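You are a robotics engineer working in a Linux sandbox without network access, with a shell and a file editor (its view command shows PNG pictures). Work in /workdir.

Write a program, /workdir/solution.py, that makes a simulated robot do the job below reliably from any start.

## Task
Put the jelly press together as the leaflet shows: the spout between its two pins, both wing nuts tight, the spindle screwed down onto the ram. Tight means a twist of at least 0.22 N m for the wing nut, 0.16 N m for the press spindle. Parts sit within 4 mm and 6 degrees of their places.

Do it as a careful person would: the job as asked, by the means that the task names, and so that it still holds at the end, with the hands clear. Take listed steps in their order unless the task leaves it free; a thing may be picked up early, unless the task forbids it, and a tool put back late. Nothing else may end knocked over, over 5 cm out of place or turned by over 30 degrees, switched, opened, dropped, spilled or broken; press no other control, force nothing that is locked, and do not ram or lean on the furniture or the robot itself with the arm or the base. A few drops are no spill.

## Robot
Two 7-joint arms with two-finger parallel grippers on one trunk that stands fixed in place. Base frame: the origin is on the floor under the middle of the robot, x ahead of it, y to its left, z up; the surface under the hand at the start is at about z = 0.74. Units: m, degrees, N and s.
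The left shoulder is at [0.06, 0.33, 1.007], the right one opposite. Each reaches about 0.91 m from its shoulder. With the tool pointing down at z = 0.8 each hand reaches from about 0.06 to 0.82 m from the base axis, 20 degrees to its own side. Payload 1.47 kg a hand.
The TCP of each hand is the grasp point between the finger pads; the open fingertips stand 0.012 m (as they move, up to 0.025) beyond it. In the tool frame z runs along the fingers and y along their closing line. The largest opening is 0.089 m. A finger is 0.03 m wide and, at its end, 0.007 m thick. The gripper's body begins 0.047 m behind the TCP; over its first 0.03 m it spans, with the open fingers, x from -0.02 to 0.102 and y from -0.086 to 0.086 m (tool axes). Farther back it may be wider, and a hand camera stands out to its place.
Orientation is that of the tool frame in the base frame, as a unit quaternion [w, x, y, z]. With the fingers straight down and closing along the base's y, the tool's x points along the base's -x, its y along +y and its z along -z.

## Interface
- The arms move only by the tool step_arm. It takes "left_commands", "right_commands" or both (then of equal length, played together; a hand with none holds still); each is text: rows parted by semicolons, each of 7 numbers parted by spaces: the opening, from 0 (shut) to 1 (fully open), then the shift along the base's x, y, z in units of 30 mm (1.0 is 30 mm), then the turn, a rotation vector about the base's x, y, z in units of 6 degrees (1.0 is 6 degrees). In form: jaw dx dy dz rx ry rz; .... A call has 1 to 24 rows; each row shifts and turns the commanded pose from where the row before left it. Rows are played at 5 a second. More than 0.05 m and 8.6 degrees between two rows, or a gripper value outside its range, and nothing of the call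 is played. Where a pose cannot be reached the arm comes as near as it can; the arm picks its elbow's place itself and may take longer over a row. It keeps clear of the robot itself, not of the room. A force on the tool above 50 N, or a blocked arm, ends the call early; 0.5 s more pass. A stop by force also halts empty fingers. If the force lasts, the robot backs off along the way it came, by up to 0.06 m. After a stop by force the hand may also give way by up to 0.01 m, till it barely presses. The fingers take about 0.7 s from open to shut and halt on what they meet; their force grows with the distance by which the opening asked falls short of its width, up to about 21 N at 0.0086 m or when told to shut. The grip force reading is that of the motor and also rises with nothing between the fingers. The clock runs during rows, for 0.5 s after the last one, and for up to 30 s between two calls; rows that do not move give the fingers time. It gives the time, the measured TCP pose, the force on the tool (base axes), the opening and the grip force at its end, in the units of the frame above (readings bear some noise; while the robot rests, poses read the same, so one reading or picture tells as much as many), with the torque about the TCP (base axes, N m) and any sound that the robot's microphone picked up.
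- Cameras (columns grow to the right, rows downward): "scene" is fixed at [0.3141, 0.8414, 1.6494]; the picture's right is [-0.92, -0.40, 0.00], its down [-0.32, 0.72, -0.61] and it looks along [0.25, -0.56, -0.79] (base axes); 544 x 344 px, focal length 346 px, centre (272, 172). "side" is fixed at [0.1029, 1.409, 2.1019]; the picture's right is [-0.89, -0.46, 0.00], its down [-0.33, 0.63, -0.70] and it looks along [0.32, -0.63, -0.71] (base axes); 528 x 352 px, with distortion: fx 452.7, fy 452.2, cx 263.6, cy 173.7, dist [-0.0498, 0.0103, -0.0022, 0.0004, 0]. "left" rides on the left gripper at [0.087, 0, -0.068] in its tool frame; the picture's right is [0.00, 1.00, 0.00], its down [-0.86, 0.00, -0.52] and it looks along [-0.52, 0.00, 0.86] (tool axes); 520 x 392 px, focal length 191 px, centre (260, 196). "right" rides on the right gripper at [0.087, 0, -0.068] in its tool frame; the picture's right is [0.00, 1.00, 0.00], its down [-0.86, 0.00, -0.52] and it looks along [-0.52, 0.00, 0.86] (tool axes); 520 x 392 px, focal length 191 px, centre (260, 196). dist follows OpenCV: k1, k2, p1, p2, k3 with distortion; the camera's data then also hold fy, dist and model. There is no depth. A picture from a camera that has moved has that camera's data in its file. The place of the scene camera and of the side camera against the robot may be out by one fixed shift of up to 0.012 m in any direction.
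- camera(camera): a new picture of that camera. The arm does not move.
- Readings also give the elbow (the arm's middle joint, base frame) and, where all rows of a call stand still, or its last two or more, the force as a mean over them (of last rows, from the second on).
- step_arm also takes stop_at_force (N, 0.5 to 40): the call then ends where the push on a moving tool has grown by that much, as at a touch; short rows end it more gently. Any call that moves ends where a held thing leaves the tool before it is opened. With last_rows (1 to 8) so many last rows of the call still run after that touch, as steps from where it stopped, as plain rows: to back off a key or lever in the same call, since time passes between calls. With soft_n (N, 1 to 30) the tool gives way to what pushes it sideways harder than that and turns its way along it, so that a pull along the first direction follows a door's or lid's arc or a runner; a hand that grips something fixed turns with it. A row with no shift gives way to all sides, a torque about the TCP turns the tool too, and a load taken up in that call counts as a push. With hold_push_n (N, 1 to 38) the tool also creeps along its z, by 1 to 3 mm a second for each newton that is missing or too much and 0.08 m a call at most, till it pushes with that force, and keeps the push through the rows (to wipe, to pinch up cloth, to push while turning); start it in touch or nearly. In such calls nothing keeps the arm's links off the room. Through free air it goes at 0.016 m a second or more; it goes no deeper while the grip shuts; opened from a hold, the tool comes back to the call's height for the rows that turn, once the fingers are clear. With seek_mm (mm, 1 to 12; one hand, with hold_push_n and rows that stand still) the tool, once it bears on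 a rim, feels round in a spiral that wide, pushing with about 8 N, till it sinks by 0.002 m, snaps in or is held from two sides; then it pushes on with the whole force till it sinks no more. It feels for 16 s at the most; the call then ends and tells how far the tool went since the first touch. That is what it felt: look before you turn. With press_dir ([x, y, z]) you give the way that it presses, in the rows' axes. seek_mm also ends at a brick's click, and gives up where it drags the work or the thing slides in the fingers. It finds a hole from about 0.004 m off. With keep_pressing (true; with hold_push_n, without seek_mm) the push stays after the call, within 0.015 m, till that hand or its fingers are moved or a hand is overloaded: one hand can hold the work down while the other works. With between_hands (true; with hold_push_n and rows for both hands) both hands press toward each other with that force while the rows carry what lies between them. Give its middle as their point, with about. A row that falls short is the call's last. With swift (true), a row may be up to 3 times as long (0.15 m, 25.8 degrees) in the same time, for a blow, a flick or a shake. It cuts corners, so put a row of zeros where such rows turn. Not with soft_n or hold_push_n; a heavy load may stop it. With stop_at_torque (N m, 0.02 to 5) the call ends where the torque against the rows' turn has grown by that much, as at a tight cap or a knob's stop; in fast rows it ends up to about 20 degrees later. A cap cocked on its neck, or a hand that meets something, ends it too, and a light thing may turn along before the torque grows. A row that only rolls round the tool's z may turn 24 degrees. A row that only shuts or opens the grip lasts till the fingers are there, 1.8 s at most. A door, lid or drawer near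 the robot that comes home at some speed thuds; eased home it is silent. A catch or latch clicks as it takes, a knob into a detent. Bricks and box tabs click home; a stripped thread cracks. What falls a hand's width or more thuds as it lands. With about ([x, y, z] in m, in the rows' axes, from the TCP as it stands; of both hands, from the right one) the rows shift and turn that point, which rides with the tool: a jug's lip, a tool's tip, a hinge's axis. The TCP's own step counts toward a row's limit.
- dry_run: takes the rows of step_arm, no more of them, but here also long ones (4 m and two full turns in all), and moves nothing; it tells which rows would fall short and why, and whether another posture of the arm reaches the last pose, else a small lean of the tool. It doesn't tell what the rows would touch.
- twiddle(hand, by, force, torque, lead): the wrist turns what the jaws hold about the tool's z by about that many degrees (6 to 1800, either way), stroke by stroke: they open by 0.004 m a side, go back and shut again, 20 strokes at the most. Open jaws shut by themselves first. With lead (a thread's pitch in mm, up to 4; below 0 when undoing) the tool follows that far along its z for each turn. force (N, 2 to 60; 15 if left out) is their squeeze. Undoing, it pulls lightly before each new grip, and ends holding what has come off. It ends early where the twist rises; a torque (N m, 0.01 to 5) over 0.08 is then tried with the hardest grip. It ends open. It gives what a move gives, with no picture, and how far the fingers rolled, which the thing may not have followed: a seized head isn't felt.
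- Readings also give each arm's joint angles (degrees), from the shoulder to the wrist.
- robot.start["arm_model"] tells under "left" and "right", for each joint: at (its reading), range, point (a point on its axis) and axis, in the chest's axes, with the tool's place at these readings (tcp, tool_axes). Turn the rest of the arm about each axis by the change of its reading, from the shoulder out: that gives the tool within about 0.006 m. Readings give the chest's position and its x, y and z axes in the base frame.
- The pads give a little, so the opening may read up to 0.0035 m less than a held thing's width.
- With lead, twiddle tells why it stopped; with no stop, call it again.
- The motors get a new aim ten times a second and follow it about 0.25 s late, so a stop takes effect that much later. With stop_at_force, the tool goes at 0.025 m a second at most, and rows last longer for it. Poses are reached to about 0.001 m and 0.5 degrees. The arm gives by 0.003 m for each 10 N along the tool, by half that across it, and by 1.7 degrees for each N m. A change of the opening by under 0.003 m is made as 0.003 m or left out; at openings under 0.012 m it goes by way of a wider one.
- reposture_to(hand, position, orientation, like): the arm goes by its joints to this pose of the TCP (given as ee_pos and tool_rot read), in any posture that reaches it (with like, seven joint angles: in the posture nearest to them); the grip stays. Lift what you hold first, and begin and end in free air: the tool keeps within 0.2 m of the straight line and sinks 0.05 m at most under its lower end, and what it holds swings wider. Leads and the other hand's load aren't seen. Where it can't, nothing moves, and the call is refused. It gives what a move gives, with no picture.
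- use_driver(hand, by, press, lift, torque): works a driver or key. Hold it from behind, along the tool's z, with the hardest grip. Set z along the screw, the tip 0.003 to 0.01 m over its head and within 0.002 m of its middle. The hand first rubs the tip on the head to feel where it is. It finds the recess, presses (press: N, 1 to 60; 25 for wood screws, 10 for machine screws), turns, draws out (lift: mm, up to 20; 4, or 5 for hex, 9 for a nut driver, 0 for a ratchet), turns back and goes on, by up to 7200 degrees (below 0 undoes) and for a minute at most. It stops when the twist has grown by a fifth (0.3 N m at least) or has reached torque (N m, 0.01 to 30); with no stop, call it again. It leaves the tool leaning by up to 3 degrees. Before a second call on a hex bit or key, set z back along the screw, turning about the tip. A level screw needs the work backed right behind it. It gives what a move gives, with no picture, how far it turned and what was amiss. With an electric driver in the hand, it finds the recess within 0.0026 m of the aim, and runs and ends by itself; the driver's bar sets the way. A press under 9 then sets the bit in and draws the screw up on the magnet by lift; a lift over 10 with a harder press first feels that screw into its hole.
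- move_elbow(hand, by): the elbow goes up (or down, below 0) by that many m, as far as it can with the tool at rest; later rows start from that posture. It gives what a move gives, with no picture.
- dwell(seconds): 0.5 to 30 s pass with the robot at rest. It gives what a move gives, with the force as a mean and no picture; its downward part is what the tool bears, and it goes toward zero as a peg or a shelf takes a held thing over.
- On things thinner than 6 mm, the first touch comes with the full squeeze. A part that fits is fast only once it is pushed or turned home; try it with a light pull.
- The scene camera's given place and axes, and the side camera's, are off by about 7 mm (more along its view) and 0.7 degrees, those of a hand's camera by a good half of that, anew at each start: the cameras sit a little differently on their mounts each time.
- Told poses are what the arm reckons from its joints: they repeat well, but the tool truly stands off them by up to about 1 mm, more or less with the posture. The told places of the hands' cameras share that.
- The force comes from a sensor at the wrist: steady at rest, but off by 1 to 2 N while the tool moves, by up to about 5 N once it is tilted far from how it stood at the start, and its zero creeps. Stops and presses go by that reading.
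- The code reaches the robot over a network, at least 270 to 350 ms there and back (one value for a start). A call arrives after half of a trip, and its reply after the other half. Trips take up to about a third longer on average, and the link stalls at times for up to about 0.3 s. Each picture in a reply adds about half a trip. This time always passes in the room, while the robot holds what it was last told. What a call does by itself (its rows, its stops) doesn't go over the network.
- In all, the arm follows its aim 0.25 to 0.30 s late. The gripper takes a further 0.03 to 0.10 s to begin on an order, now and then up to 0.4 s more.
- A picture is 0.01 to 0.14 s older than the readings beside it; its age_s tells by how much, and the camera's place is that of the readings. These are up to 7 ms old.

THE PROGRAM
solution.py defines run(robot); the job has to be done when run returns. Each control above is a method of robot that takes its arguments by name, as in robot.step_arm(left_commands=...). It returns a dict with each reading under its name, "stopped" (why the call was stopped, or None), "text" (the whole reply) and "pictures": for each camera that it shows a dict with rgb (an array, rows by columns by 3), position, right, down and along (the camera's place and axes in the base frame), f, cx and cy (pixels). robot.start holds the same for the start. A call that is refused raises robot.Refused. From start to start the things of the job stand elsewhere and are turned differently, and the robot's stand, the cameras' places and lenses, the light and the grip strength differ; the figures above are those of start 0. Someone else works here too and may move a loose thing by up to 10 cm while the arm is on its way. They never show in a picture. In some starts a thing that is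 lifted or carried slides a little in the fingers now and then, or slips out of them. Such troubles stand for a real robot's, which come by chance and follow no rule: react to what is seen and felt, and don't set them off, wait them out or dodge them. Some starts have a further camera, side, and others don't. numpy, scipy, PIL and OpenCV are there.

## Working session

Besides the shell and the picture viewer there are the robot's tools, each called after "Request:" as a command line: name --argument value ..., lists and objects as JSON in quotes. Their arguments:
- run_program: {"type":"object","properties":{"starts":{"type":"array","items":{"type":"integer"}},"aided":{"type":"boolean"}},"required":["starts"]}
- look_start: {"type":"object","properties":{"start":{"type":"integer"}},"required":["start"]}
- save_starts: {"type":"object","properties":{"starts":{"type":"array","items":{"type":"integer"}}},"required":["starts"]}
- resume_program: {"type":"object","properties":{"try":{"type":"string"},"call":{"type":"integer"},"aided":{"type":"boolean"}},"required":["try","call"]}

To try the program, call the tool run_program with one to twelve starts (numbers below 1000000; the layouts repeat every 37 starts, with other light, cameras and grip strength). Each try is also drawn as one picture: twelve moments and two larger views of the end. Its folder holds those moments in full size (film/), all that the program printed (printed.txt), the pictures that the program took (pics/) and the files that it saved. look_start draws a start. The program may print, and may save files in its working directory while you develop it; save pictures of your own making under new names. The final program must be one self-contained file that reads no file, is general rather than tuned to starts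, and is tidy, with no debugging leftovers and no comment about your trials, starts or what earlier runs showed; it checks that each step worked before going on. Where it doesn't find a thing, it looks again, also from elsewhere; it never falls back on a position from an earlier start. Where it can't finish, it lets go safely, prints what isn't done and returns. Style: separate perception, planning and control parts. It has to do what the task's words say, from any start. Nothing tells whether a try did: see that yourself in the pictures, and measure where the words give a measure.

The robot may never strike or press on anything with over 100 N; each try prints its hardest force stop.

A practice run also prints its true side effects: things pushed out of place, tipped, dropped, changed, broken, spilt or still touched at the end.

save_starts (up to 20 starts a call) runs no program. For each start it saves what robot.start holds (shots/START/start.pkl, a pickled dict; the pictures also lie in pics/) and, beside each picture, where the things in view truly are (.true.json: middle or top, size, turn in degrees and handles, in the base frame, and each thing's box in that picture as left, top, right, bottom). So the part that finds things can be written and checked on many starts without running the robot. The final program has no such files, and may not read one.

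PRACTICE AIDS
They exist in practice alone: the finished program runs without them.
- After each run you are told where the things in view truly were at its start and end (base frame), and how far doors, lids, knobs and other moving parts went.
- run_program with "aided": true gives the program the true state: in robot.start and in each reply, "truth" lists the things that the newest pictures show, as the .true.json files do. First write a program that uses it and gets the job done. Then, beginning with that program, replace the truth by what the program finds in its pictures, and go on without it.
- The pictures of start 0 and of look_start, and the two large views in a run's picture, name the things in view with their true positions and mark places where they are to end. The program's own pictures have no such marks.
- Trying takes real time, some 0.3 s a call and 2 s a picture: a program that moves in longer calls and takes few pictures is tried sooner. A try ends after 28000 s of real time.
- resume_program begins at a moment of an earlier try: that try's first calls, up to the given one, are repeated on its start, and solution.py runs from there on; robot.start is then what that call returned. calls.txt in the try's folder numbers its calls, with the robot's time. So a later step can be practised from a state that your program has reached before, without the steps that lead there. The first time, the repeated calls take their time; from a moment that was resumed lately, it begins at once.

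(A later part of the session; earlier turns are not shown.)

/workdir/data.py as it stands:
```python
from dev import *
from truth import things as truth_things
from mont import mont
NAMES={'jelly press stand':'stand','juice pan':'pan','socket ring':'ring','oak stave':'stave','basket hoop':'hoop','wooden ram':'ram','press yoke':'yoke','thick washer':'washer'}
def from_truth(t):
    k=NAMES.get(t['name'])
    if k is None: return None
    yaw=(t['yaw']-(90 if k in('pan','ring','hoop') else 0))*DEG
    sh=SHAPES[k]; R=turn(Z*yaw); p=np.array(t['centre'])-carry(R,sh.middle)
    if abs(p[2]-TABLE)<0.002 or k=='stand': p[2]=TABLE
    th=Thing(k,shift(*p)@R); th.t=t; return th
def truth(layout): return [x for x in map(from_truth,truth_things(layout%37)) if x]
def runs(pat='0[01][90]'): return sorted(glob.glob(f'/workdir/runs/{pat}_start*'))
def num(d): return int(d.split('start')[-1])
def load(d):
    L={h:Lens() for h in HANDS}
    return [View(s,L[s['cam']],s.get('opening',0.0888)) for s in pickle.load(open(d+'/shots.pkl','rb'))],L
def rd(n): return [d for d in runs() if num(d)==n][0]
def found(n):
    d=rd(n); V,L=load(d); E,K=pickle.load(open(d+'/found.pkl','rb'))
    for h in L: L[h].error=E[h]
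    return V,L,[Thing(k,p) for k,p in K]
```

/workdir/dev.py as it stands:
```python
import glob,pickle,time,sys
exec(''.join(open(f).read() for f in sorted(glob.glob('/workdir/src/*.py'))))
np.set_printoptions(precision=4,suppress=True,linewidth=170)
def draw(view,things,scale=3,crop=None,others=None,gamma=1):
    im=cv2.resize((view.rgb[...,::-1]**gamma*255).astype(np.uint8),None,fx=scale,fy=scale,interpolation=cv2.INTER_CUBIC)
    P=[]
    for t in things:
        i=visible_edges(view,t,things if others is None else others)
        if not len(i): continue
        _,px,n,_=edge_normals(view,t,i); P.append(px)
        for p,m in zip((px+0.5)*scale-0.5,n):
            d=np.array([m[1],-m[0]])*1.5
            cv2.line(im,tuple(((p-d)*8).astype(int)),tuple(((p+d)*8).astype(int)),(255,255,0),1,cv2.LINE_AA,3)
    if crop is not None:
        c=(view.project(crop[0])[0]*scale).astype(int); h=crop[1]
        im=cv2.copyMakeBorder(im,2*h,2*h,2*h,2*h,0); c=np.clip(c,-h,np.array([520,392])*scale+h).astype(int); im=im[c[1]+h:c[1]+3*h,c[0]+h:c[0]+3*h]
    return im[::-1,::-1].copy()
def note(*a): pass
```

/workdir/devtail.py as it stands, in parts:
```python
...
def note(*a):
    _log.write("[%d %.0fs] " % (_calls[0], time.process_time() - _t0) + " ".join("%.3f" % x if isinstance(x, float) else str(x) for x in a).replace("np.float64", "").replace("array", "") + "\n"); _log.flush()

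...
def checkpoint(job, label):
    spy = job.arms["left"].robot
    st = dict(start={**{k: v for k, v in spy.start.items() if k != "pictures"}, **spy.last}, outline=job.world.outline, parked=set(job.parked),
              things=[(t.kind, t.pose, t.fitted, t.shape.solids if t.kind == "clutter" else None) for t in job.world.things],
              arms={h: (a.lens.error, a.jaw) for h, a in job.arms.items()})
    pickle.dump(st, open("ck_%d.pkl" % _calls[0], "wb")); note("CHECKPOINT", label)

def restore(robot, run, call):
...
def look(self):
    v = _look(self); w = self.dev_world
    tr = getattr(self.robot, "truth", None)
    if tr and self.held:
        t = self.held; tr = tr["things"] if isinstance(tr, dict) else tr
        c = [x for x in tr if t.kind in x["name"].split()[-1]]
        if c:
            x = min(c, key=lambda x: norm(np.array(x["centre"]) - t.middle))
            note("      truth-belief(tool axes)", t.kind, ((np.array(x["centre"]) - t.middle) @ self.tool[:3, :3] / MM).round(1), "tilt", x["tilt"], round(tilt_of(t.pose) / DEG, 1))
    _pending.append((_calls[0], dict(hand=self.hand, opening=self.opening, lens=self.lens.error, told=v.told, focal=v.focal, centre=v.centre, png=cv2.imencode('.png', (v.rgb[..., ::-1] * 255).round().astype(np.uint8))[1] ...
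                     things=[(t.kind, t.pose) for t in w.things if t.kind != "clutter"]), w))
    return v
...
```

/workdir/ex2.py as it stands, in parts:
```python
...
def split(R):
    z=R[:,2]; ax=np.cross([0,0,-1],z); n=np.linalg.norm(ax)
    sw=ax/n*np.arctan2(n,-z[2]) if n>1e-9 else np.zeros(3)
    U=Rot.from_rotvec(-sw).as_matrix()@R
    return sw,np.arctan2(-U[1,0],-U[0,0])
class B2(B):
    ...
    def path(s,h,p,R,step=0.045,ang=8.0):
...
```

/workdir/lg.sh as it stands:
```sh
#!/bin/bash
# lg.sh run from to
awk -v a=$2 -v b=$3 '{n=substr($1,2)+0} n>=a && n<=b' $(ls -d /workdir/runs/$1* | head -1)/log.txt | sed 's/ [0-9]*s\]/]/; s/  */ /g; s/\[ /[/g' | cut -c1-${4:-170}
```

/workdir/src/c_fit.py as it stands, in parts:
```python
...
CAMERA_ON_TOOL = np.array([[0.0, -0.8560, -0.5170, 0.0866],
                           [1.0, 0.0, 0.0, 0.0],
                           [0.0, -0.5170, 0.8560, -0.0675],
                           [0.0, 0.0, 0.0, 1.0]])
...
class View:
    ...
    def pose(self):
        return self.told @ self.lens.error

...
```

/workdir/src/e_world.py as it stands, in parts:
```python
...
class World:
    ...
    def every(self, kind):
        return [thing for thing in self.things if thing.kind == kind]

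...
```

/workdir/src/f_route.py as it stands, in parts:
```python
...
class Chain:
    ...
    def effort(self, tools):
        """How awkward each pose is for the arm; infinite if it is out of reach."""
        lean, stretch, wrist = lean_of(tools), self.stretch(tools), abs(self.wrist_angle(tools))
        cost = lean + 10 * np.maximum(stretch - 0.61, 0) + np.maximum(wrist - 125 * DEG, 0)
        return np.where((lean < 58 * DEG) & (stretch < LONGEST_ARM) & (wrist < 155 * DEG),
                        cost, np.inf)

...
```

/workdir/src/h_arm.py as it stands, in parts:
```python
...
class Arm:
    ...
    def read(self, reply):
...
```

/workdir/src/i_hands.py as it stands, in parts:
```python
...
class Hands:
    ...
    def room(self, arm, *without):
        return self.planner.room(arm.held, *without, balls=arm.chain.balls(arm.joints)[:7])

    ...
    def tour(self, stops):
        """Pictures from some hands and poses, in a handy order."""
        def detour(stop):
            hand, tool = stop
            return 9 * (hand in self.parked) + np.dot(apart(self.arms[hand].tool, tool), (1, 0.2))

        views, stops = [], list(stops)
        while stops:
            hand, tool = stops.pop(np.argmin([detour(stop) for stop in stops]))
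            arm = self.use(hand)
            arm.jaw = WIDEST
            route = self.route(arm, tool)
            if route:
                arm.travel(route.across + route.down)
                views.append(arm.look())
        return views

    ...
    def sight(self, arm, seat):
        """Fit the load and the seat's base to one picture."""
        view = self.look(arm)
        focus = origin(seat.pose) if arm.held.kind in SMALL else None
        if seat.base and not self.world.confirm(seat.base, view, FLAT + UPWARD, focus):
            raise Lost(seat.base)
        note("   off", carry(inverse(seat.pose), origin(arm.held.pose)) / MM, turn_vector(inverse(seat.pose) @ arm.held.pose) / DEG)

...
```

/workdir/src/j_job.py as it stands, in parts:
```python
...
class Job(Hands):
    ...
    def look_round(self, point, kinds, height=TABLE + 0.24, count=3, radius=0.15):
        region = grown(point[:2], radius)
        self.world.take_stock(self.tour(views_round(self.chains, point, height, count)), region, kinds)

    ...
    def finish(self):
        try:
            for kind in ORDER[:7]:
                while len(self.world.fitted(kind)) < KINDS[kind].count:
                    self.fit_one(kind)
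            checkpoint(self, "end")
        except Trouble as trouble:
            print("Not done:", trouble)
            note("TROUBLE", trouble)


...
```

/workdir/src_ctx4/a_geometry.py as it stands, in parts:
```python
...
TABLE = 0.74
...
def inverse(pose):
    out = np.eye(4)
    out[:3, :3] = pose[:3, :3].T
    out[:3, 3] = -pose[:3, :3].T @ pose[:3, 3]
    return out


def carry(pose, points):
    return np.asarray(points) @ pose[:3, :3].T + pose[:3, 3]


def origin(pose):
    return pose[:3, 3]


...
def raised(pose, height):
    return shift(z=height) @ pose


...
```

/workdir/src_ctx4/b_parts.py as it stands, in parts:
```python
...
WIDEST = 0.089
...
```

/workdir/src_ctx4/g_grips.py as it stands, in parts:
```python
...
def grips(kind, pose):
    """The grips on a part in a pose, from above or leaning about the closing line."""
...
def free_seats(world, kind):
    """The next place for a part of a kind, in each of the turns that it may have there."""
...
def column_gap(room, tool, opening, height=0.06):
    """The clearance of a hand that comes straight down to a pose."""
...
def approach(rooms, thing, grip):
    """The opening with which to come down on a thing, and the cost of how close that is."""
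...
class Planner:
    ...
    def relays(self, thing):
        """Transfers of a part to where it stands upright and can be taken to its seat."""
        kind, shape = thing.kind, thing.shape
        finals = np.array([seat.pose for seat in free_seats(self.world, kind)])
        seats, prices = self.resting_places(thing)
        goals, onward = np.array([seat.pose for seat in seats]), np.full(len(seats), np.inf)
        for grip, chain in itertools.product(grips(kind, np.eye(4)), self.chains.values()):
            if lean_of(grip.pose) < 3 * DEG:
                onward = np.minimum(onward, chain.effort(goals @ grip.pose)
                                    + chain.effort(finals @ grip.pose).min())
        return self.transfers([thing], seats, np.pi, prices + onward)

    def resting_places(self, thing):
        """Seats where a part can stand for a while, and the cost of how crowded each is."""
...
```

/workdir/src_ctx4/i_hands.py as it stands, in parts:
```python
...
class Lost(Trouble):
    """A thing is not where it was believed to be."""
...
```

```bash
cd /workdir && cat runs/019_start117/log.txt; cat t15.py; cat > off.py <<'EOF'
"""offline restore of a checkpoint"""
import os,sys
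os.makedirs('/tmp/off',exist_ok=True); os.chdir('/tmp/off')
import glob
exec(''.join(open(f).read() for f in sorted(glob.glob('/workdir/src/*.py')))+open('/workdir/devtail.py').read())
def note(*a): print(" ".join("%.3f" % x if isinstance(x, float) else str(x) for x in a).replace("np.float64", "").replace("array", ""))
class Fake:
    Refused=Exception; start=None
def load(run,call):
    run=os.path.basename(sorted(glob.glob('/workdir/runs/%s*'%run))[0])
    return restore(Fake(),run,call)
EOF
cat > q.py <<'EOF'
from off import *
job=load('012',61); w=job.world
y=w.every('yoke')[0]; print(y.pose)
rooms={y:job.planner.room(y)}
for g in grips('yoke',y.pose)[:4]:
    print(approach(rooms,y,g), [c.effort(y.pose@g.pose) for c in job.chains.values()], column_gap(rooms[y],y.pose@g.pose,0.045))
    for s in free_seats(w,'yoke'): print('   ',[c.effort(raised(s.pose,0.035)@g.pose) for c in job.chains.values()],column_gap(rooms[y],s.pose@g.pose,0.042))
EOF
export OMP_NUM_THREADS=1; python q.py
```

```text
[61 0s] CHECKPOINT yoke
from data import *
def note(*a): print(*a)
import dev; dev.note=note
S=pickle.load(open('shots/0/start.pkl','rb'))
class R: start=S
for n in map(int,sys.argv[1:]):
    V,L,K=found(n); H=Job(R()); W=H.world; W.things=K; W.outline=table_outline(V)
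    W.things+=find_clutter(V,K,W.outline)
    for a in H.arms.values():
        side=np.sign(a.chain.shoulder[1]); r=H.route(a,tool_pose((0.3, side * 0.55, SURVEY_HEIGHT + 0.02), side * 130 * DEG)); a.joints=r.joints; a.tool=a.chain.forward(r.joints)[0]
    out=[]
    for kind in ORDER:
        for k in range(KINDS[kind].count):
            for tries in range(3):
                t0=time.time(); plan=H.choose(H.planner.direct(kind)) if W.loose(kind) else None
                if plan:
                    take,seat=plan; take.thing.pose=seat.pose; take.thing.fitted=True; out.append('%s:%s%.0f/%.0f(%.0fs)'%(kind[:3],take.hand[0],take.grip.width*1e3,take.opening*1e3,time.time()-t0)); break
                for th in W.loose(kind):
                    plan=H.choose(H.planner.relays(th))
                    if plan:
                        take,seat=plan; out.append('[%s %s lean%.0f,%.0f ->%.2f,%.2f %.0fs]'%(kind[:3],take.hand[0],lean_of(th.pose@take.grip.pose)/DEG,lean_of(seat.pose@take.grip.pose)/DEG,*origin(seat.pose)[:2],time.time()-t0)); th.pose=seat.pose; break
                else:
                    out.append('FAIL '+kind)
                    if W.loose(kind): th=W.loose(kind)[0]; th.pose=free_seats(W,kind)[0].pose; th.fitted=True
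                    break
    print(n,' '.join(out),flush=True)
[[ 0.047 -0.999  0.     0.423]
 [ 0.999  0.047  0.     0.246]
 [ 0.     0.     1.     0.74 ]
 [ 0.     0.     0.     1.   ]]
(0.056799999999999996, inf) [array(0.), array(0.444)] -0.013863264214837289
    [array(0.), array(inf)] 0.006
    [array(0.), array(inf)] 0.006
(0.056799999999999996, inf) [array(0.), array(0.)] -0.013863264214837289
    [array(0.), array(inf)] 0.006
    [array(0.), array(inf)] 0.006
(0.056799999999999996, inf) [array(0.349), array(inf)] -0.009748183459277703
    [array(0.349), array(inf)] 0.006
    [array(0.349), array(inf)] 0.006
(0.056799999999999996, inf) [array(0.349), array(inf)] -0.009748183459277703
    [array(0.349), array(inf)] 0.006
    [array(0.349), array(inf)] 0.006
```

```bash
cd /workdir && python - <<'EOF'
def sub(f,a,b,n=1):
    s=open(f).read(); assert s.count(a)>=1,(f,a); open(f,'w').write(s.replace(a,b,n))
sub('src/i_hands.py','''            arm.jaw = WIDEST
''','''            arm.jaw = arm.jaw if arm.held else WIDEST
''')
sub('src/i_hands.py','''            raise Lost(seat.base)
''','''            note("BASE NOT CONFIRMED")
''')
sub('src/j_job.py','''            checkpoint(self, "end")
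''','''            board = self.world.every("board")[0]
            self.look_round(carry(board.pose, (-0.07, 0, 0)), ("nut",), TABLE + 0.1, 4, 0.1)
            checkpoint(self, "end")
''')
sub('src/g_grips.py','''        seats, prices = self.resting_places(thing)
''','''        seats, prices = self.resting_places(thing)
        if not seats:
            return []
''')
EOF
./build.sh
```

```text
(no output)
```

Request:
run_program --starts '[38,39,41,42]' --aided true

```text
start 38: the program ran to its end; ended at 657 s after 293 calls; force stops 0; side effects: jp stave5 is still touched; picture: runs/020_start38/film.png
truly, at the start (base frame, m): jelly press stand middle [0.665, 0.3, 0.835], turned -90.0 degrees; juice pan middle [0.519, 0.651, 0.75], turned -150.0 degrees; socket ring middle [0.76, 0.533, 0.749], turned -82.0 degrees; oak stave middle [0.438, -0.04, 0.787], turned 76.0 degrees; oak stave middle [0.515, 0.175, 0.787], turned 36.0 degrees; oak stave middle [0.806, 0.26, 0.787], turned 75.0 degrees; oak stave middle [0.485, -0.197, 0.787], turned -150.0 degrees; oak stave middle [0.602, 0.144, 0.787], turned -3.0 degrees; oak stave middle [0.681, 0.008, 0.787], turned 157.0 degrees; oak stave middle [0.432, 0.146, 0.787], turned 61.0 degrees; oak stave middle [0.702, -0.036, 0.787], turned 158.0 degrees; oak stave middle [0.683, 0.133, 0.787], turned -175.0 degrees; basket hoop middle [0.815, 0.052, 0.748], turned -95.0 degrees; wooden ram middle [0.749, 0.697, 0.788], turned -39.0 degrees; press yoke middle [0.462, 0.316, 0.751], turned -88.0 degrees; thick washer middle [0.601, -0.1, 0.758], turned -90.0 degrees
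truly, at the end (base frame, m): jelly press stand middle [0.665, 0.3, 0.835], turned -90.0 degrees; juice pan middle [0.65, 0.3, 0.782], turned -89.0 degrees; socket ring middle [0.663, 0.3, 0.785], turned 71.0 degrees; oak stave middle [0.695, 0.252, 0.827], turned -149.0 degrees; oak stave middle [0.654, 0.355, 0.827], turned -169.0 degrees; oak stave middle [0.806, 0.26, 0.787], turned 75.0 degrees; oak stave middle [0.543, -0.027, 0.779], turned -90.0 degrees; oak stave middle [0.658, 0.244, 0.827], turned 172.0 degrees; oak stave middle [0.625, 0.261, 0.841], turned 131.0 degrees; oak stave middle [0.692, 0.349, 0.827], turned -29.0 degrees; oak stave middle [0.702, -0.036, 0.787], turned 158.0 degrees; oak stave middle [0.683, 0.133, 0.787], turned -175.0 degrees; basket hoop middle [0.815, 0.052, 0.748], turned -95.0 degrees; wooden ram middle [0.749, 0.697, 0.788], turned -39.0 degrees; press yoke middle [0.462, 0.316, 0.751], turned -88.0 degrees; thick washer middle [0.601, -0.1, 0.758], turned -90.0 degrees
Not done: the stave does not go in

start 39: the program ran to its end; ended at 761 s after 373 calls; force stops 0; side effects: jp stave8 is still touched; picture: runs/020_start39/film.png
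truly, at the start (base frame, m): jelly press stand middle [0.669, 0.264, 0.835], turned -92.0 degrees; juice pan middle [0.54, 0.624, 0.75], turned -143.0 degrees; socket ring middle [0.777, 0.495, 0.749], turned -90.0 degrees; oak stave middle [0.46, 0.355, 0.787], turned -95.0 degrees; oak stave middle [0.621, 0.086, 0.787], turned 21.0 degrees; oak stave middle [0.473, -0.241, 0.787], turned -82.0 degrees; oak stave middle [0.45, 0.212, 0.787], turned 71.0 degrees; oak stave middle [0.523, -0.269, 0.787], turned -177.0 degrees; oak stave middle [0.442, -0.053, 0.787], turned -62.0 degrees; oak stave middle [0.453, 0.108, 0.787], turned -151.0 degrees; oak stave middle [0.512, -0.221, 0.787], turned -108.0 degrees; oak stave middle [0.431, 0.013, 0.787], turned -10.0 degrees; basket hoop middle [0.753, -0.003, 0.748], turned -46.0 degrees; wooden ram middle [0.818, 0.688, 0.788], turned 144.0 degrees; press yoke middle [0.509, 0.234, 0.751], turned -89.0 degrees; thick washer middle [0.601, -0.15, 0.758], turned -90.0 degrees
truly, at the end (base frame, m): jelly press stand middle [0.669, 0.264, 0.835], turned -92.0 degrees; juice pan middle [0.654, 0.265, 0.782], turned -92.0 degrees; socket ring middle [0.667, 0.266, 0.785], turned 67.0 degrees; oak stave middle [0.663, 0.321, 0.827], turned 7.0 degrees; oak stave middle [0.657, 0.21, 0.827], turned -13.0 degrees; oak stave middle [0.473, -0.241, 0.787], turned -82.0 degrees; oak stave middle [0.7, 0.312, 0.827], turned -34.0 degrees; oak stave middle [0.523, -0.269, 0.787], turned -177.0 degrees; oak stave middle [0.442, -0.053, 0.787], turned -62.0 degrees; oak stave middle [0.695, 0.215, 0.827], turned 26.0 degrees; oak stave middle [0.512, -0.221, 0.787], turned -108.0 degrees; oak stave middle [0.63, 0.305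, 0.841], turned 44.0 degrees; basket hoop middle [0.753, -0.003, 0.748], turned -46.0 degrees; wooden ram middle [0.818, 0.688, 0.788], turned 144.0 degrees; press yoke middle [0.509, 0.234, 0.751], turned -89.0 degrees; thick washer middle [0.601, -0.15, 0.758], turned -90.0 degrees
Not done: the stave does not go in

start 41: the program ran to its end; ended at 182 s after 57 calls; force stops 0; side effects: none; picture: runs/020_start41/film.png
truly, at the start (base frame, m): jelly press stand middle [0.567, 0.142, 0.835], turned -91.0 degrees; juice pan middle [0.496, 0.621, 0.75], turned -85.0 degrees; socket ring middle [0.588, 0.416, 0.749], turned -162.0 degrees; oak stave middle [0.428, 0.03, 0.787], turned 121.0 degrees; oak stave middle [0.54, -0.058, 0.787], turned -124.0 degrees; oak stave middle [0.72, 0.011, 0.787], turned 151.0 degrees; oak stave middle [0.381, 0.034, 0.787], turned -91.0 degrees; oak stave middle [0.542, -0.177, 0.787], turned 172.0 degrees; oak stave middle [0.7, -0.256, 0.787], turned 161.0 degrees; oak stave middle [0.468, -0.346, 0.787], turned -127.0 degrees; oak stave middle [0.534, -0.37, 0.787], turned -93.0 degrees; oak stave middle [0.51, -0.015, 0.787], turned 175.0 degrees; basket hoop middle [0.653, -0.099, 0.748], turned -98.0 degrees; wooden ram middle [0.8, 0.534, 0.788], turned 60.0 degrees; press yoke middle [0.391, 0.224, 0.751], turned -104.0 degrees; thick washer middle [0.501, -0.25, 0.758], turned -90.0 degrees
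truly, at the end (base frame, m): jelly press stand middle [0.567, 0.142, 0.835], turned -91.0 degrees; juice pan middle [0.618, 0.125, 0.791], turned -94.0 degrees; socket ring middle [0.588, 0.416, 0.749], turned -162.0 degrees; oak stave middle [0.428, 0.03, 0.787], turned 121.0 degrees; oak stave middle [0.54, -0.058, 0.787], turned -124.0 degrees; oak stave middle [0.72, 0.011, 0.787], turned 151.0 degrees; oak stave middle [0.381, 0.034, 0.787], turned -91.0 degrees; oak stave middle [0.542, -0.177, 0.787], turned 172.0 degrees; oak stave middle [0.7, -0.256, 0.787], turned 161.0 degrees; oak stave middle [0.468, -0.346, 0.787], turned -127.0 degrees; oak stave middle [0.534, -0.37, 0.787], turned -93.0 degrees; oak stave middle [0.51, -0.015, 0.787], turned 175.0 degrees; basket hoop middle [0.653, -0.099, 0.748], turned -98.0 degrees; wooden ram middle [0.8, 0.534, 0.788], turned 60.0 degrees; press yoke middle [0.391, 0.224, 0.751], turned -104.0 degrees; thick washer middle [0.501, -0.25, 0.758], turned -90.0 degrees
Not done: no way to move the pan

start 42: the program ran to its end; ended at 231 s after 89 calls; force stops 0; side effects: jp ring is still touched; picture: runs/020_start42/film.png
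truly, at the start (base frame, m): jelly press stand middle [0.565, 0.25, 0.835], turned -87.0 degrees; juice pan middle [0.435, 0.605, 0.75], turned 12.0 degrees; socket ring middle [0.656, 0.484, 0.749], turned -86.0 degrees; oak stave middle [0.333, 0.143, 0.787], turned 83.0 degrees; oak stave middle [0.333, 0.03, 0.787], turned -86.0 degrees; oak stave middle [0.334, 0.091, 0.787], turned -90.0 degrees; oak stave middle [0.37, -0.234, 0.787], turned -29.0 degrees; oak stave middle [0.336, -0.127, 0.787], turned 173.0 degrees; oak stave middle [0.716, 0.155, 0.787], turned 168.0 degrees; oak stave middle [0.544, -0.298, 0.787], turned -98.0 degrees; oak stave middle [0.389, 0.113, 0.787], turned -137.0 degrees; oak stave middle [0.732, 0.317, 0.787], turned 89.0 degrees; basket hoop middle [0.652, 0.02, 0.748], turned -3.0 degrees; wooden ram middle [0.814, 0.627, 0.788], turned -61.0 degrees; press yoke middle [0.382, 0.297, 0.751], turned -91.0 degrees; thick washer middle [0.501, -0.15, 0.758], turned -90.0 degrees
truly, at the end (base frame, m): jelly press stand middle [0.565, 0.25, 0.835], turned -87.0 degrees; juice pan middle [0.551, 0.247, 0.788], turned -85.0 degrees; socket ring middle [0.568, 0.248, 0.816], turned 74.0 degrees; oak stave middle [0.333, 0.143, 0.787], turned 83.0 degrees; oak stave middle [0.333, 0.03, 0.787], turned -86.0 degrees; oak stave middle [0.334, 0.091, 0.787], turned -90.0 degrees; oak stave middle [0.37, -0.234, 0.787], turned -29.0 degrees; oak stave middle [0.336, -0.127, 0.787], turned 173.0 degrees; oak stave middle [0.716, 0.155, 0.787], turned 168.0 degrees; oak stave middle [0.544, -0.298, 0.787], turned -98.0 degrees; oak stave middle [0.389, 0.113, 0.787], turned -137.0 degrees; oak stave middle [0.732, 0.317, 0.787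], turned 89.0 degrees; basket hoop middle [0.652, 0.02, 0.748], turned -3.0 degrees; wooden ram middle [0.814, 0.627, 0.788], turned -61.0 degrees; press yoke middle [0.382, 0.297, 0.751], turned -91.0 degrees; thick washer middle [0.501, -0.15, 0.758], turned -90.0 degrees
Not done: something is in the way of the ring
```

```bash
cd /workdir; for r in runs/020*; do echo $r; grep -E "SEATED|LOST|TROUBLE|MOVED|NOT CONF|RELAY|found nut" $r/log.txt | sed 's/  */ /g; s/\[ /[/g' | cut -c1-130; tail -1 $r/calls.txt; done
```

```text
runs/020_start38
[43 41s] inhand pan 0.230 0.660 [-2.325 0.723 3.444] [-1.723 -0.123 -0.984] MOVED
[45 42s] inhand pan 0.290 0.610 [1.028 -0.614 0.799] [-0.095 0.017 -0.351] MOVED
[51 43s] inhand pan 0.380 0.630 [-0.71 0.167 -0.864] [-0.089 -0.026 -0.064] MOVED
[57 43s] SEATED pan True [-0.217 0.081 -0.013] [0.124 -0.203 0.13 ]
[70 45s] inhand ring 0.610 0.690 [-0.821 -0.022 -0.355] [-0.143 -0.138 0.133] MOVED
[82 46s] SEATED ring True [-0.053 -0.172 0.064] [-0.012 -0.14 0.1 ]
[92 47s] inhand stave 0.550 0.730 [0.326 0.626 -0.775] [-0.385 -0.731 -0.077] MOVED
[95 47s] inhand stave 0.280 0.580 [-0.688 -0.941 -0.551] [0.091 -0.285 -0.264] MOVED
[107 48s] SEATED stave True [0.063 1.216 0.992] [0.331 0.122 -0.592]
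[117 49s] inhand stave 0.500 0.590 [0.332 0.405 -0.721] [0.215 -1.086 -0.277] MOVED
[120 49s] inhand stave 0.440 0.740 [0.035 -0.919 -0.546] [0.273 -0.122 -0.14 ] MOVED
[123 50s] inhand stave 0.600 0.700 [-0.053 -0.457 -0.252] [-0.078 0.356 -0.188] MOVED
[132 50s] SEATED stave True [-0.293 -1.921 0.007] [-1.044 -0.086 -0.344]
[143 51s] inhand stave 0.310 0.620 [-0.059 0.662 -0.055] [-0.478 -0.39 0.131] MOVED
[146 52s] inhand stave 0.560 0.660 [0.358 -0.375 -0.772] [0.571 -0.491 -0.109] MOVED
[149 52s] inhand stave 0.550 0.670 [0.908 0.316 -0.515] [0.328 1.328 -0.224] MOVED
[155 52s] SEATED stave True [1.274 -0.332 0.616] [-0.055 -0.797 1.143]
[167 54s] inhand stave 0.570 0.640 [-1.169 0.231 -0.305] [-0.173 -0.727 0.037] MOVED
[179 55s] SEATED stave True [-1.394 -0.816 0.526] [-0.228 -0.014 -0.664]
[189 56s] inhand stave 0.470 0.570 [0.463 -0.309 -0.455] [-0.499 -0.723 -0.282] MOVED
[190 56s] LOST the stave slipped out of the fingers
[211 60s] inhand stave 0.490 0.660 [-0.417 0.485 -0.085] [-0.036 -0.761 0.21 ] MOVED
[213 61s] inhand stave 0.590 0.670 [0.219 0.329 0.012] [-0.207 -0.041 0.091] MOVED
[216 61s] inhand stave 0.510 0.600 [-1.802 0.005 -0.619] [-0.438 -3.468 -0.138] MOVED
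[293 62s] TROUBLE the stave does not go in
293 656.7 s step_arm
runs/020_start39
[44 50s] inhand pan 0.160 0.530 [-2.606 1.29 3.098] [-1.454 0.121 -0.901] MOVED
[46 51s] inhand pan 0.370 0.500 [0.074 -0.214 0.882] [-0.363 0.117 -0.286] MOVED
[49 51s] inhand pan 0.470 0.540 [-0.787 -0.08 0.38 ] [-0.179 0.023 -0.152] MOVED
[52 51s] inhand pan 0.490 0.560 [0.316 0.149 -0.964] [0.001 -0.096 0.003] MOVED
[58 51s] SEATED pan True [-0.928 -0.515 0.88 ] [0.05 -0.09 -0.307]
[63 52s] LOST the ring is not where it was
[69 53s] RELAY to [0.67 0.56 0.74] -40.000
[78 54s] inhand ring 0.400 0.550 [-0.2 1.038 0.332] [-0.078 -0.185 -0.122] MOVED
[79 54s] LOST the ring slipped out of the fingers
[86 54s] RELAY to [0.67 0.56 0.74] -40.000
[95 56s] inhand ring 0.430 0.570 [-0.186 0.903 0.39 ] [0.147 -0.158 0.22 ] MOVED
[97 57s] inhand ring 0.140 0.470 [-0.15 -0.644 5.811] [2.934 -1.191 0.287] MOVED
[119 62s] inhand ring 0.160 0.590 [0.436 -0.571 5.005] [-1.857 -0.205 0.018] MOVED
[131 63s] SEATED ring True [0.422 -0.226 -0.021] [-0.149 0.187 0.153]
[140 63s] inhand stave 0.550 0.650 [-0.614 -0.12 0.133] [0.651 -0.948 0.063] MOVED
[142 64s] inhand stave 0.460 0.570 [-0.152 0.065 -0.648] [0.022 0.381 0.017] MOVED
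[154 64s] SEATED stave True [-0.141 -0.386 -0.42 ] [-0.137 0.177 -0.25 ]
[166 66s] inhand stave 0.490 0.590 [-1.046 -0.171 2.623] [0.078 -1.178 -0.081] MOVED
[178 66s] SEATED stave True [0.807 0.314 -1.064] [-0.125 -0.117 0.263]
[188 67s] inhand stave 0.280 0.670 [-0.104 0.932 -0.216] [-0.274 -0.652 -0.723] MOVED
[193 68s] inhand stave 0.440 0.640 [-0.171 -0.495 0.17 ] [0.417 0.194 -0.705] MOVED
[232 69s] SEATED stave True [-1.471 0.07 -0.001] [0.007 0.226 -0.127]
[244 70s] inhand stave 0.420 0.620 [-1.063 0.992 -0.126] [-0.099 -0.284 -1.638] MOVED
[250 70s] inhand stave 0.350 0.460 [1.543 -0.644 -0.478] [0.497 -0.846 0.479] MOVED
[274 71s] SEATED stave True [2.93 0.385 -1.463] [-0.083 -1.326 -1.576]
[283 72s] inhand stave 0.290 0.600 [-0.028 1.098 -0.06 ] [-0.114 -5.987 -0.544] MOVED
[292 73s] inhand stave 0.420 0.520 [-2.25 -0.453 3.299] [0.026 -1.876 -0.16 ] MOVED
[296 73s] inhand stave 0.450 0.610 [-4.26 0.569 3.057] [-0.65 -3.218 -0.123] MOVED
[299 73s] inhand stave 0.220 0.640 [1.847 -0.985 2.707] [3.089 5.444 -2.761] MOVED
[373 74s] TROUBLE the stave does not go in
373 761.1 s step_arm
runs/020_start41
[47 46s] inhand pan 0.160 0.360 [0.506 1.479 -1.16 ] [-1.62 -3.267 -0.53 ] MOVED
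[49 46s] LOST the pan slipped out of the fingers
[57 55s] TROUBLE no way to move the pan
57 181.4 s camera
runs/020_start42
[46 54s] inhand pan 0.150 0.290 [-0.372 0.487 -1.25 ] [-1.261 -1.414 -0.409] MOVED
[49 55s] inhand pan 0.140 0.240 [-0.339 0.248 2.683] [-0.223 -0.917 -0.233] MOVED
[52 55s] BASE NOT CONFIRMED
[55 55s] BASE NOT CONFIRMED
[61 55s] SEATED pan True [0.706 -0.454 -0. ] [-0.01 -0.765 0.213]
[71 57s] inhand ring 0.210 0.650 [0.908 4.978 -5.456] [-0.033 0.392 -0.005] MOVED
[74 57s] inhand ring 0.630 0.720 [-0.027 0.521 -0.075] [-0.135 -0.073 -0.259] MOVED
[89 58s] TROUBLE something is in the way of the ring
89 230.4 s camera
```

```bash
cd /workdir; for r in runs/020_start38 runs/020_start39; do echo $r; grep -E "truth|inhand|TAKE" $r/log.txt | sed 's/ [0-9]*s\]/]/; s/  */ /g; s/\[ /[/g; s/truth-belief(tool axes)/T-B/' | python -c "
import sys,re
for l in sys.stdin:
    l=re.sub(r'(\d\.\d)\d+',r'\1',l) if 'inhand' not in l else re.sub(r'(\d\.\d\d)\d+',r'\1',l)
    l=l.rstrip()
    if 'inhand' in l and 'MOVED' not in l: l=' '.join(l.split()[3:5])
    print(l if 'TAKE' in l else '   '+l, end='\n' if 'T-B' not in l else '')
" | cut -c1-150 | tail -62; done
```

```text
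runs/020_start38
[34] TAKE left pan [0.5 0.6 0.7 ] lean 0.0 width 0.0 opening 0.0
   [43] T-B pan [-1.7 1. 3.7] tilt 2 0.2   [43] inhand pan 0.23 0.66 [-2.32 0.72 3.44] [-1.72 -0.12 -0.98] MOVED
   [45] T-B pan [1.4 0.1 0.4] tilt 0 0.3   [45] inhand pan 0.29 0.61 [1.02 -0.61 0.79] [-0.09 0.01 -0.35] MOVED
   [48] T-B pan [-0.2 1.1 -0.5] tilt 0 0.2   0.60 0.60
   [51] T-B pan [0.1 0.4 -0.7] tilt 0 0.1   [51] inhand pan 0.38 0.63 [-0.71 0.16 -0.86] [-0.08 -0.02 -0.06] MOVED
[57] TAKE left ring [0.7 0.5 0.7] lean 0.0 width 0.0 opening 0.0
   [67] T-B ring [-0.6 -4.5 0.1] tilt 0 0.0   0.65 0.67
   [70] T-B ring [-0.6 -3.7 -0. ] tilt 0 0.2   [70] inhand ring 0.61 0.69 [-0.82 -0.02 -0.35] [-0.14 -0.13 0.13] MOVED
   [73] T-B ring [-0.3 -4. 0.3] tilt 0 0.2   0.62 0.65
   [76] T-B ring [0.2 -3.9 0.3] tilt 0 0.3   0.66 0.66
[82] TAKE left stave [0.6 0.1 0.7] lean 0.0 width 0.0 opening 0.0
   [92] T-B stave [0.2 0.1 0.8] tilt 0 0.0   [92] inhand stave 0.55 0.73 [0.32 0.62 -0.77] [-0.38 -0.73 -0.07] MOVED
   [95] T-B stave [-0.5 -0.3 0.6] tilt 1 0.1   [95] inhand stave 0.28 0.58 [-0.68 -0.94 -0.55] [0.09 -0.28 -0.26] MOVED
   [98] T-B stave [0.4 0.5 1.5] tilt 1 0.3   0.63 0.64
   [101] T-B stave [-0.3 0.6 1.6] tilt 1 0.2   0.58 0.59
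[107] TAKE left stave [0.5 0.1 0.7] lean 0.0 width 0.0 opening 0.0
   [117] T-B stave [0.8 -0.5 -0.1] tilt 0 0.0   [117] inhand stave 0.50 0.59 [0.33 0.40 -0.72] [0.21 -1.08 -0.27] MOVED
   [120] T-B stave [0.1 -0.9 0.6] tilt 1 0.2   [120] inhand stave 0.44 0.74 [0.03 -0.91 -0.54] [0.27 -0.12 -0.14 ] MOVED
   [123] T-B stave [-0.6 0. 1.6] tilt 1 0.0   [123] inhand stave 0.60 0.70 [-0.05 -0.45 -0.25] [-0.07 0.35 -0.18] MOVED
   [126] T-B stave [-0.4 0.5 1.3] tilt 1 0.3   0.62 0.64
[132] TAKE left stave [0.4 0.1 0.7] lean 0.0 width 0.0 opening 0.0
   [141] T-B stave [0.9 -0. 0.3] tilt 0 0.0   0.76 0.82
   [143] T-B stave [0.5 0.6 -0.5] tilt 0 0.2   [143] inhand stave 0.31 0.62 [-0.05 0.66 -0.05] [-0.47 -0.39 0.13] MOVED
   [146] T-B stave [0.7 -1. 0.2] tilt 1 0.3   [146] inhand stave 0.56 0.66 [0.35 -0.37 -0.77] [0.57 -0.49 -0.10] MOVED
   [149] T-B stave [0.8 -0.3 1.3] tilt 1 0.0   [149] inhand stave 0.55 0.67 [0.90 0.31 -0.51] [0.32 1.32 -0.22] MOVED
[155] TAKE left stave [0.4 -0.0 0.7] lean 0.0 width 0.0 opening 0.0
   [164] T-B stave [0.1 0. 0.7] tilt 0 0.2   0.73 0.78
   [167] T-B stave [-0.4 -0.2 -0.2] tilt 0 0.1   [167] inhand stave 0.57 0.64 [-1.16 0.23 -0.30] [-0.17 -0.72 0.03] MOVED
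   [170] T-B stave [1.7 -0.1 0.8] tilt 0 0.3   0.56 0.57
   [173] T-B stave [0.8 0.1 0.2] tilt 1 0.5   0.48 0.50
[179] TAKE left stave [0.4 -0.1 0.7] lean 0.0 width 0.0 opening 0.0
   [189] T-B stave [-0.5 -0.2 -0.3] tilt 0 0.0   [189] inhand stave 0.47 0.57 [0.46 -0.30 -0.45] [-0.49 -0.72 -0.28] MOVED
[202] TAKE left stave [0.6 0.0 0.7] lean 0.0 width 0.0 opening 0.0
   [211] T-B stave [0.1 0.2 -0.1] tilt 0 0.1   [211] inhand stave 0.49 0.66 [-0.41 0.48 -0.08] [-0.03 -0.76 0.21 ] MOVED
   [213] T-B stave [0.9 0.2 0.6] tilt 1 0.1   [213] inhand stave 0.59 0.67 [0.21 0.32 0.01] [-0.20 -0.04 0.09] MOVED
   [216] T-B stave [1.4 -0.7 -0.2] tilt 1 0.2   [216] inhand stave 0.51 0.60 [-1.80 0.00 -0.61] [-0.43 -3.46 -0.13] MOVED
   [219] T-B stave [2.5 -0.1 1.5] tilt 4 0.1   0.45 0.47
runs/020_start39
[34] TAKE left pan [0.5 0.6 0.7 ] lean 0.0 width 0.0 opening 0.0
   [44] T-B pan [-2.6 0.6 3.2] tilt 2 0.1   [44] inhand pan 0.16 0.53 [-2.60 1.29 3.09] [-1.45 0.12 -0.90] MOVED
   [46] T-B pan [-0.1 -0.2 0.8] tilt 0 0.2   [46] inhand pan 0.37 0.50 [0.07 -0.21 0.88] [-0.36 0.11 -0.28] MOVED
   [49] T-B pan [-0.3 -0.5 0.8] tilt 0 0.2   [49] inhand pan 0.47 0.54 [-0.78 -0.08 0.38 ] [-0.17 0.02 -0.15] MOVED
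   [52] T-B pan [1. -0.3 -0.6] tilt 0 0.2   [52] inhand pan 0.49 0.56 [0.31 0.14 -0.96] [0.00 -0.09 0.00] MOVED
[58] TAKE left ring [0.7 0.4 0.7] lean 0.0 width 0.0 opening 0.0
[69] TAKE left ring [0.8 0.4 0.7] lean 20.0 width 0.0 opening 0.0
   [78] T-B ring [3.3 2.5 1.1] tilt 0 0.4   [78] inhand ring 0.40 0.55 [-0.2 1.03 0.33] [-0.07 -0.18 -0.12] MOVED
[86] TAKE left ring [0.8 0.4 0.7] lean 20.0 width 0.0 opening 0.0
   [95] T-B ring [3.4 2.7 1.2] tilt 0 0.0   [95] inhand ring 0.43 0.57 [-0.18 0.90 0.39 ] [0.14 -0.15 0.22 ] MOVED
   [97] T-B ring [2.8 1.9 7.2] tilt 3 0.3   [97] inhand ring 0.14 0.47 [-0.15 -0.64 5.81] [2.93 -1.19 0.28] MOVED
   [100] T-B ring [2.1 2.5 1.3] tilt 0 0.0   0.43 0.45
   [103] T-B ring [2.5 2.2 1.1] tilt 0 0.1   0.42 0.46
[107] TAKE left ring [0.6 0.5 0.7] lean 0.0 width 0.0 opening 0.0
   [116] T-B ring [-1.1 4.1 -0.2] tilt 0 0.4   0.35 0.38
   [119] T-B ring [-0.5 4. 4.7] tilt 2 0.2   [119] inhand ring 0.16 0.59 [0.43 -0.57 5.00] [-1.85 -0.20 0.01] MOVED
   [122] T-B ring [-1.4 5.5 -0.8] tilt 0 0.3   0.51 0.54
   [125] T-B ring [-1.1 5.1 -1. ] tilt 0 0.1   0.49 0.53
[131] TAKE left stave [0.4 0.3 0.7] lean 0.0 width 0.0 opening 0.0
   [140] T-B stave [0.4 -0.6 0.4] tilt 1 0.0   [140] inhand stave 0.55 0.65 [-0.61 -0.12 0.13] [0.65 -0.94 0.06] MOVED
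   [142] T-B stave [0.5 -0.5 -0.7] tilt 1 0.4   [142] inhand stave 0.46 0.57 [-0.15 0.06 -0.64] [0.02 0.38 0.01] MOVED
   [145] T-B stave [0.4 -0.2 -0.1] tilt 0 0.3   0.55 0.59
   [148] T-B stave [0.7 -0.9 -0.4] tilt 1 0.3   0.56 0.57
[154] TAKE left stave [0.6 0.0 0.7] lean 0.0 width 0.0 opening 0.0
   [164] T-B stave [-0.9 0.6 -0.2] tilt 1 0.1   0.64 0.68
   [166] T-B stave [-1.2 0.6 3.2] tilt 0 0.2   [166] inhand stave 0.49 0.59 [-1.04 -0.17 2.62] [0.07 -1.17 -0.08] MOVED
   [169] T-B stave [0.4 -0.4 0.1] tilt 2 0.3   0.62 0.67
   [172] T-B stave [0.5 -0.3 0.5] tilt 1 0.3   0.58 0.59
[178] TAKE left stave [0.4 0.2 0.7] lean 0.0 width 0.0 opening 0.0
   [188] T-B stave [-0.5 -0.2 0.6] tilt 0 0.2   [188] inhand stave 0.28 0.67 [-0.10 0.93 -0.21] [-0.27 -0.65 -0.72] MOVED
   [190] T-B stave [0.5 -0.8 -0.3] tilt 1 0.2   0.62 0.63
   [193] T-B stave [-0.2 -0.8 -0.1] tilt 1 0.6   [193] inhand stave 0.44 0.64 [-0.17 -0.49 0.17 ] [0.41 0.19 -0.70] MOVED
   [196] T-B stave [0.3 -0.7 0.5] tilt 0 0.1   0.61 0.64
[232] TAKE left stave [0.4 0.1 0.7] lean 0.0 width 0.0 opening 0.0
   [241] T-B stave [0.9 0. -0.2] tilt 0 0.0   0.34 0.37
   [244] T-B stave [0.2 0.3 -0.7] tilt 0 0.1   [244] inhand stave 0.42 0.62 [-1.06 0.99 -0.12] [-0.09 -0.28 -1.63] MOVED
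   [247] T-B stave [0.8 -0.9 0.5] tilt 0 0.2   0.45 0.47
   [250] T-B stave [0.9 -1. -0.2] tilt 1 0.5   [250] inhand stave 0.35 0.46 [1.54 -0.64 -0.47] [0.49 -0.84 0.47] MOVED
[274] TAKE left stave [0.4 0.0 0.7] lean 0.0 width 0.0 opening 0.0
   [283] T-B stave [-0.4 -0. 9. ] tilt 0 0.0   [283] inhand stave 0.29 0.60 [-0.02 1.09 -0.06 ] [-0.11 -5.98 -0.54] MOVED
   [285] T-B stave [-0.9 -1.1 9.6] tilt 6 0.1   0.53 0.52
   [288] T-B stave [-0.6 -0.9 9.4] tilt 6 0.1   0.45 0.50
   [292] T-B stave [-0.3 -0.8 9.3] tilt 6 0.4   [292] inhand stave 0.42 0.52 [-2.25 -0.45 3.29] [0.02 -1.87 -0.16 ] MOVED
   [296] T-B stave [1.2 -1.3 6.3] tilt 8 0.1   [296] inhand stave 0.45 0.61 [-4.26 0.56 3.05] [-0.65 -3.21 -0.12] MOVED
   [299] T-B stave [5.2 -3.2 3.2] tilt 11 0.1   [299] inhand stave 0.22 0.64 [1.84 -0.98 2.70] [3.08 5.44 -2.76] MOVED
```

```bash
cd /workdir; cat > q.py <<'EOF'
from dev import *
import re
for run in ('020_start38','020_start39'):
    P={}
    for l in open(f'runs/{run}/log.txt'):
        m=re.match(r'\[(\d+) .*? p \[(.*?)\]',l)
        if m: P[int(m[1])]=np.array(m[2].split(),float)
    D=[]
    for c in range(40,300):
        try: m=pickle.load(open(f'runs/{run}/v_{c}.pkl','rb'))
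        except: continue
        if c-1 not in P: continue
        t=m['told']@inverse(CAMERA_ON_TOOL); d=(origin(t)*1e3-P[c-1])@t[:3,:3]
        D.append(d)
        if 88<c<150 and run.endswith('38'): print(c,m['hand'],d.round(2))
    print(np.mean(D,0),np.std(D,0)); print(m['told'])
EOF
python q.py; ./lg.sh 020_start38 88 101 | grep " \. "
```

```text
92 left [0.36 0.39 0.15]
95 left [-0.42 -0.45 -0.03]
98 left [-0.47 -0.56 -0.2 ]
101 left [-0.22 -0.67 -0.21]
107 left [-0.3  -0.55 -0.15]
110 left [-0.13  0.45  0.09]
112 left [-0.07  0.37  0.01]
117 left [0.15 0.41 0.07]
120 left [-0.05 -0.68 -0.05]
123 left [-0.18 -1.1  -0.35]
126 left [-0.12 -0.82 -0.21]
132 left [-0.28 -0.61  0.11]
134 left [-0.06 -0.3   0.18]
136 left [-0.52 -0.45  0.37]
141 left [-0.48 -0.47 -0.11]
143 left [-0.2   0.4  -0.28]
146 left [-0.31  0.19 -0.21]
149 left [-0.39  0.63  0.05]
[-0.1358 -0.1387 -0.0203] [0.3619 0.4582 0.2376]
[[-0.7524 -0.591  -0.2906  0.6732]
 [-0.6585  0.6672  0.3482  0.2025]
 [-0.012   0.4534 -0.8913  0.9743]
 [ 0.      0.      0.      1.    ]]
[-0.0134  0.1738  0.0159] [0.4957 0.4527 0.2044]
[[ 0.7313 -0.6388 -0.2387  0.6734]
 [-0.6819 -0.6903 -0.242   0.3491]
 [-0.0101  0.3397 -0.9405  0.9929]
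 [ 0.      0.      0.      1.    ]]
[88] . l 3x[0.1 0.2 -4.6 0.1 -0.4 0.2] p [601.2 143.5 865.6] F [-0.2, -0.1, 0.3] T [-0.02, -0.02, -0.01] w48.5 g0 
[89] . l 7x[0.3 0.3 -21.7 0. 0.2 0.2] {'stop_at_force': 6} p [602.1 144.1 844.2] F [-0.3, -0.1, 0.3] T [0.0, -0.05, 0.0] w48.5 g0 
[90] . l 3x[0. 0. 0. 0. 0. 0.] p [602.1 144.1 844.3] F [-0.1, 0.0, 0.4] T [-0.02, -0.06, 0.0] w26.9 g28 
[91] . l 9x[0. 0. 30. 0. 0. 0.] p [602.1 144.5 874.4] F [-0.3, 0.1, -0.2] T [-0.02, -0.05, 0.0] w26.9 g28 
[93] . l 22x[27.8 51.2 184.3 0.4 -0. 90.4] p [630.1 195.6 1058.4] F [-0.4, 0.0, -0.4] T [-0.02, -0.05, -0.01] w26.9 g28 
[94] . l 12x[25.2 47. 0.3 0.9 -0.7 82.5] p [654.8 243. 1058.4] F [-0.3, 0.1, -0.1] T [-0.03, -0.04, 0.0] w26.9 g28 
[96] . l 3x[1.1 -0.2 0. 0.1 -0. -0.3] p [655.8 243.5 1059. ] F [-0.3, 0.0, -0.2] T [-0.01, -0.06, 0.0] w26.9 g28 
[97] . l 24x[0.1 -0.7 -142. 0.1 -0. -0.2] {'stop_at_force': 4} p [656. 242.8 915.8] F [-0.2, 0.0, -0.1] T [-0.01, -0.03, 0.0] w26.9 g28 
[99] . l 3x[0.1 -0. 0. 0.2 -0.1 0.4] p [656. 242.7 915.9] F [-0.3, -0.1, -0.2] T [-0.01, -0.04, 0.01] w26.9 g28 
[100] . l 5x[0.1 0.1 -14.9 -0.4 0.2 -0. ] {'stop_at_force': 4} p [655.9 242.5 900.9] F [-0.4, 0.0, 0.2] T [-0.02, -0.06, 0.0] w26.9 g28 
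```

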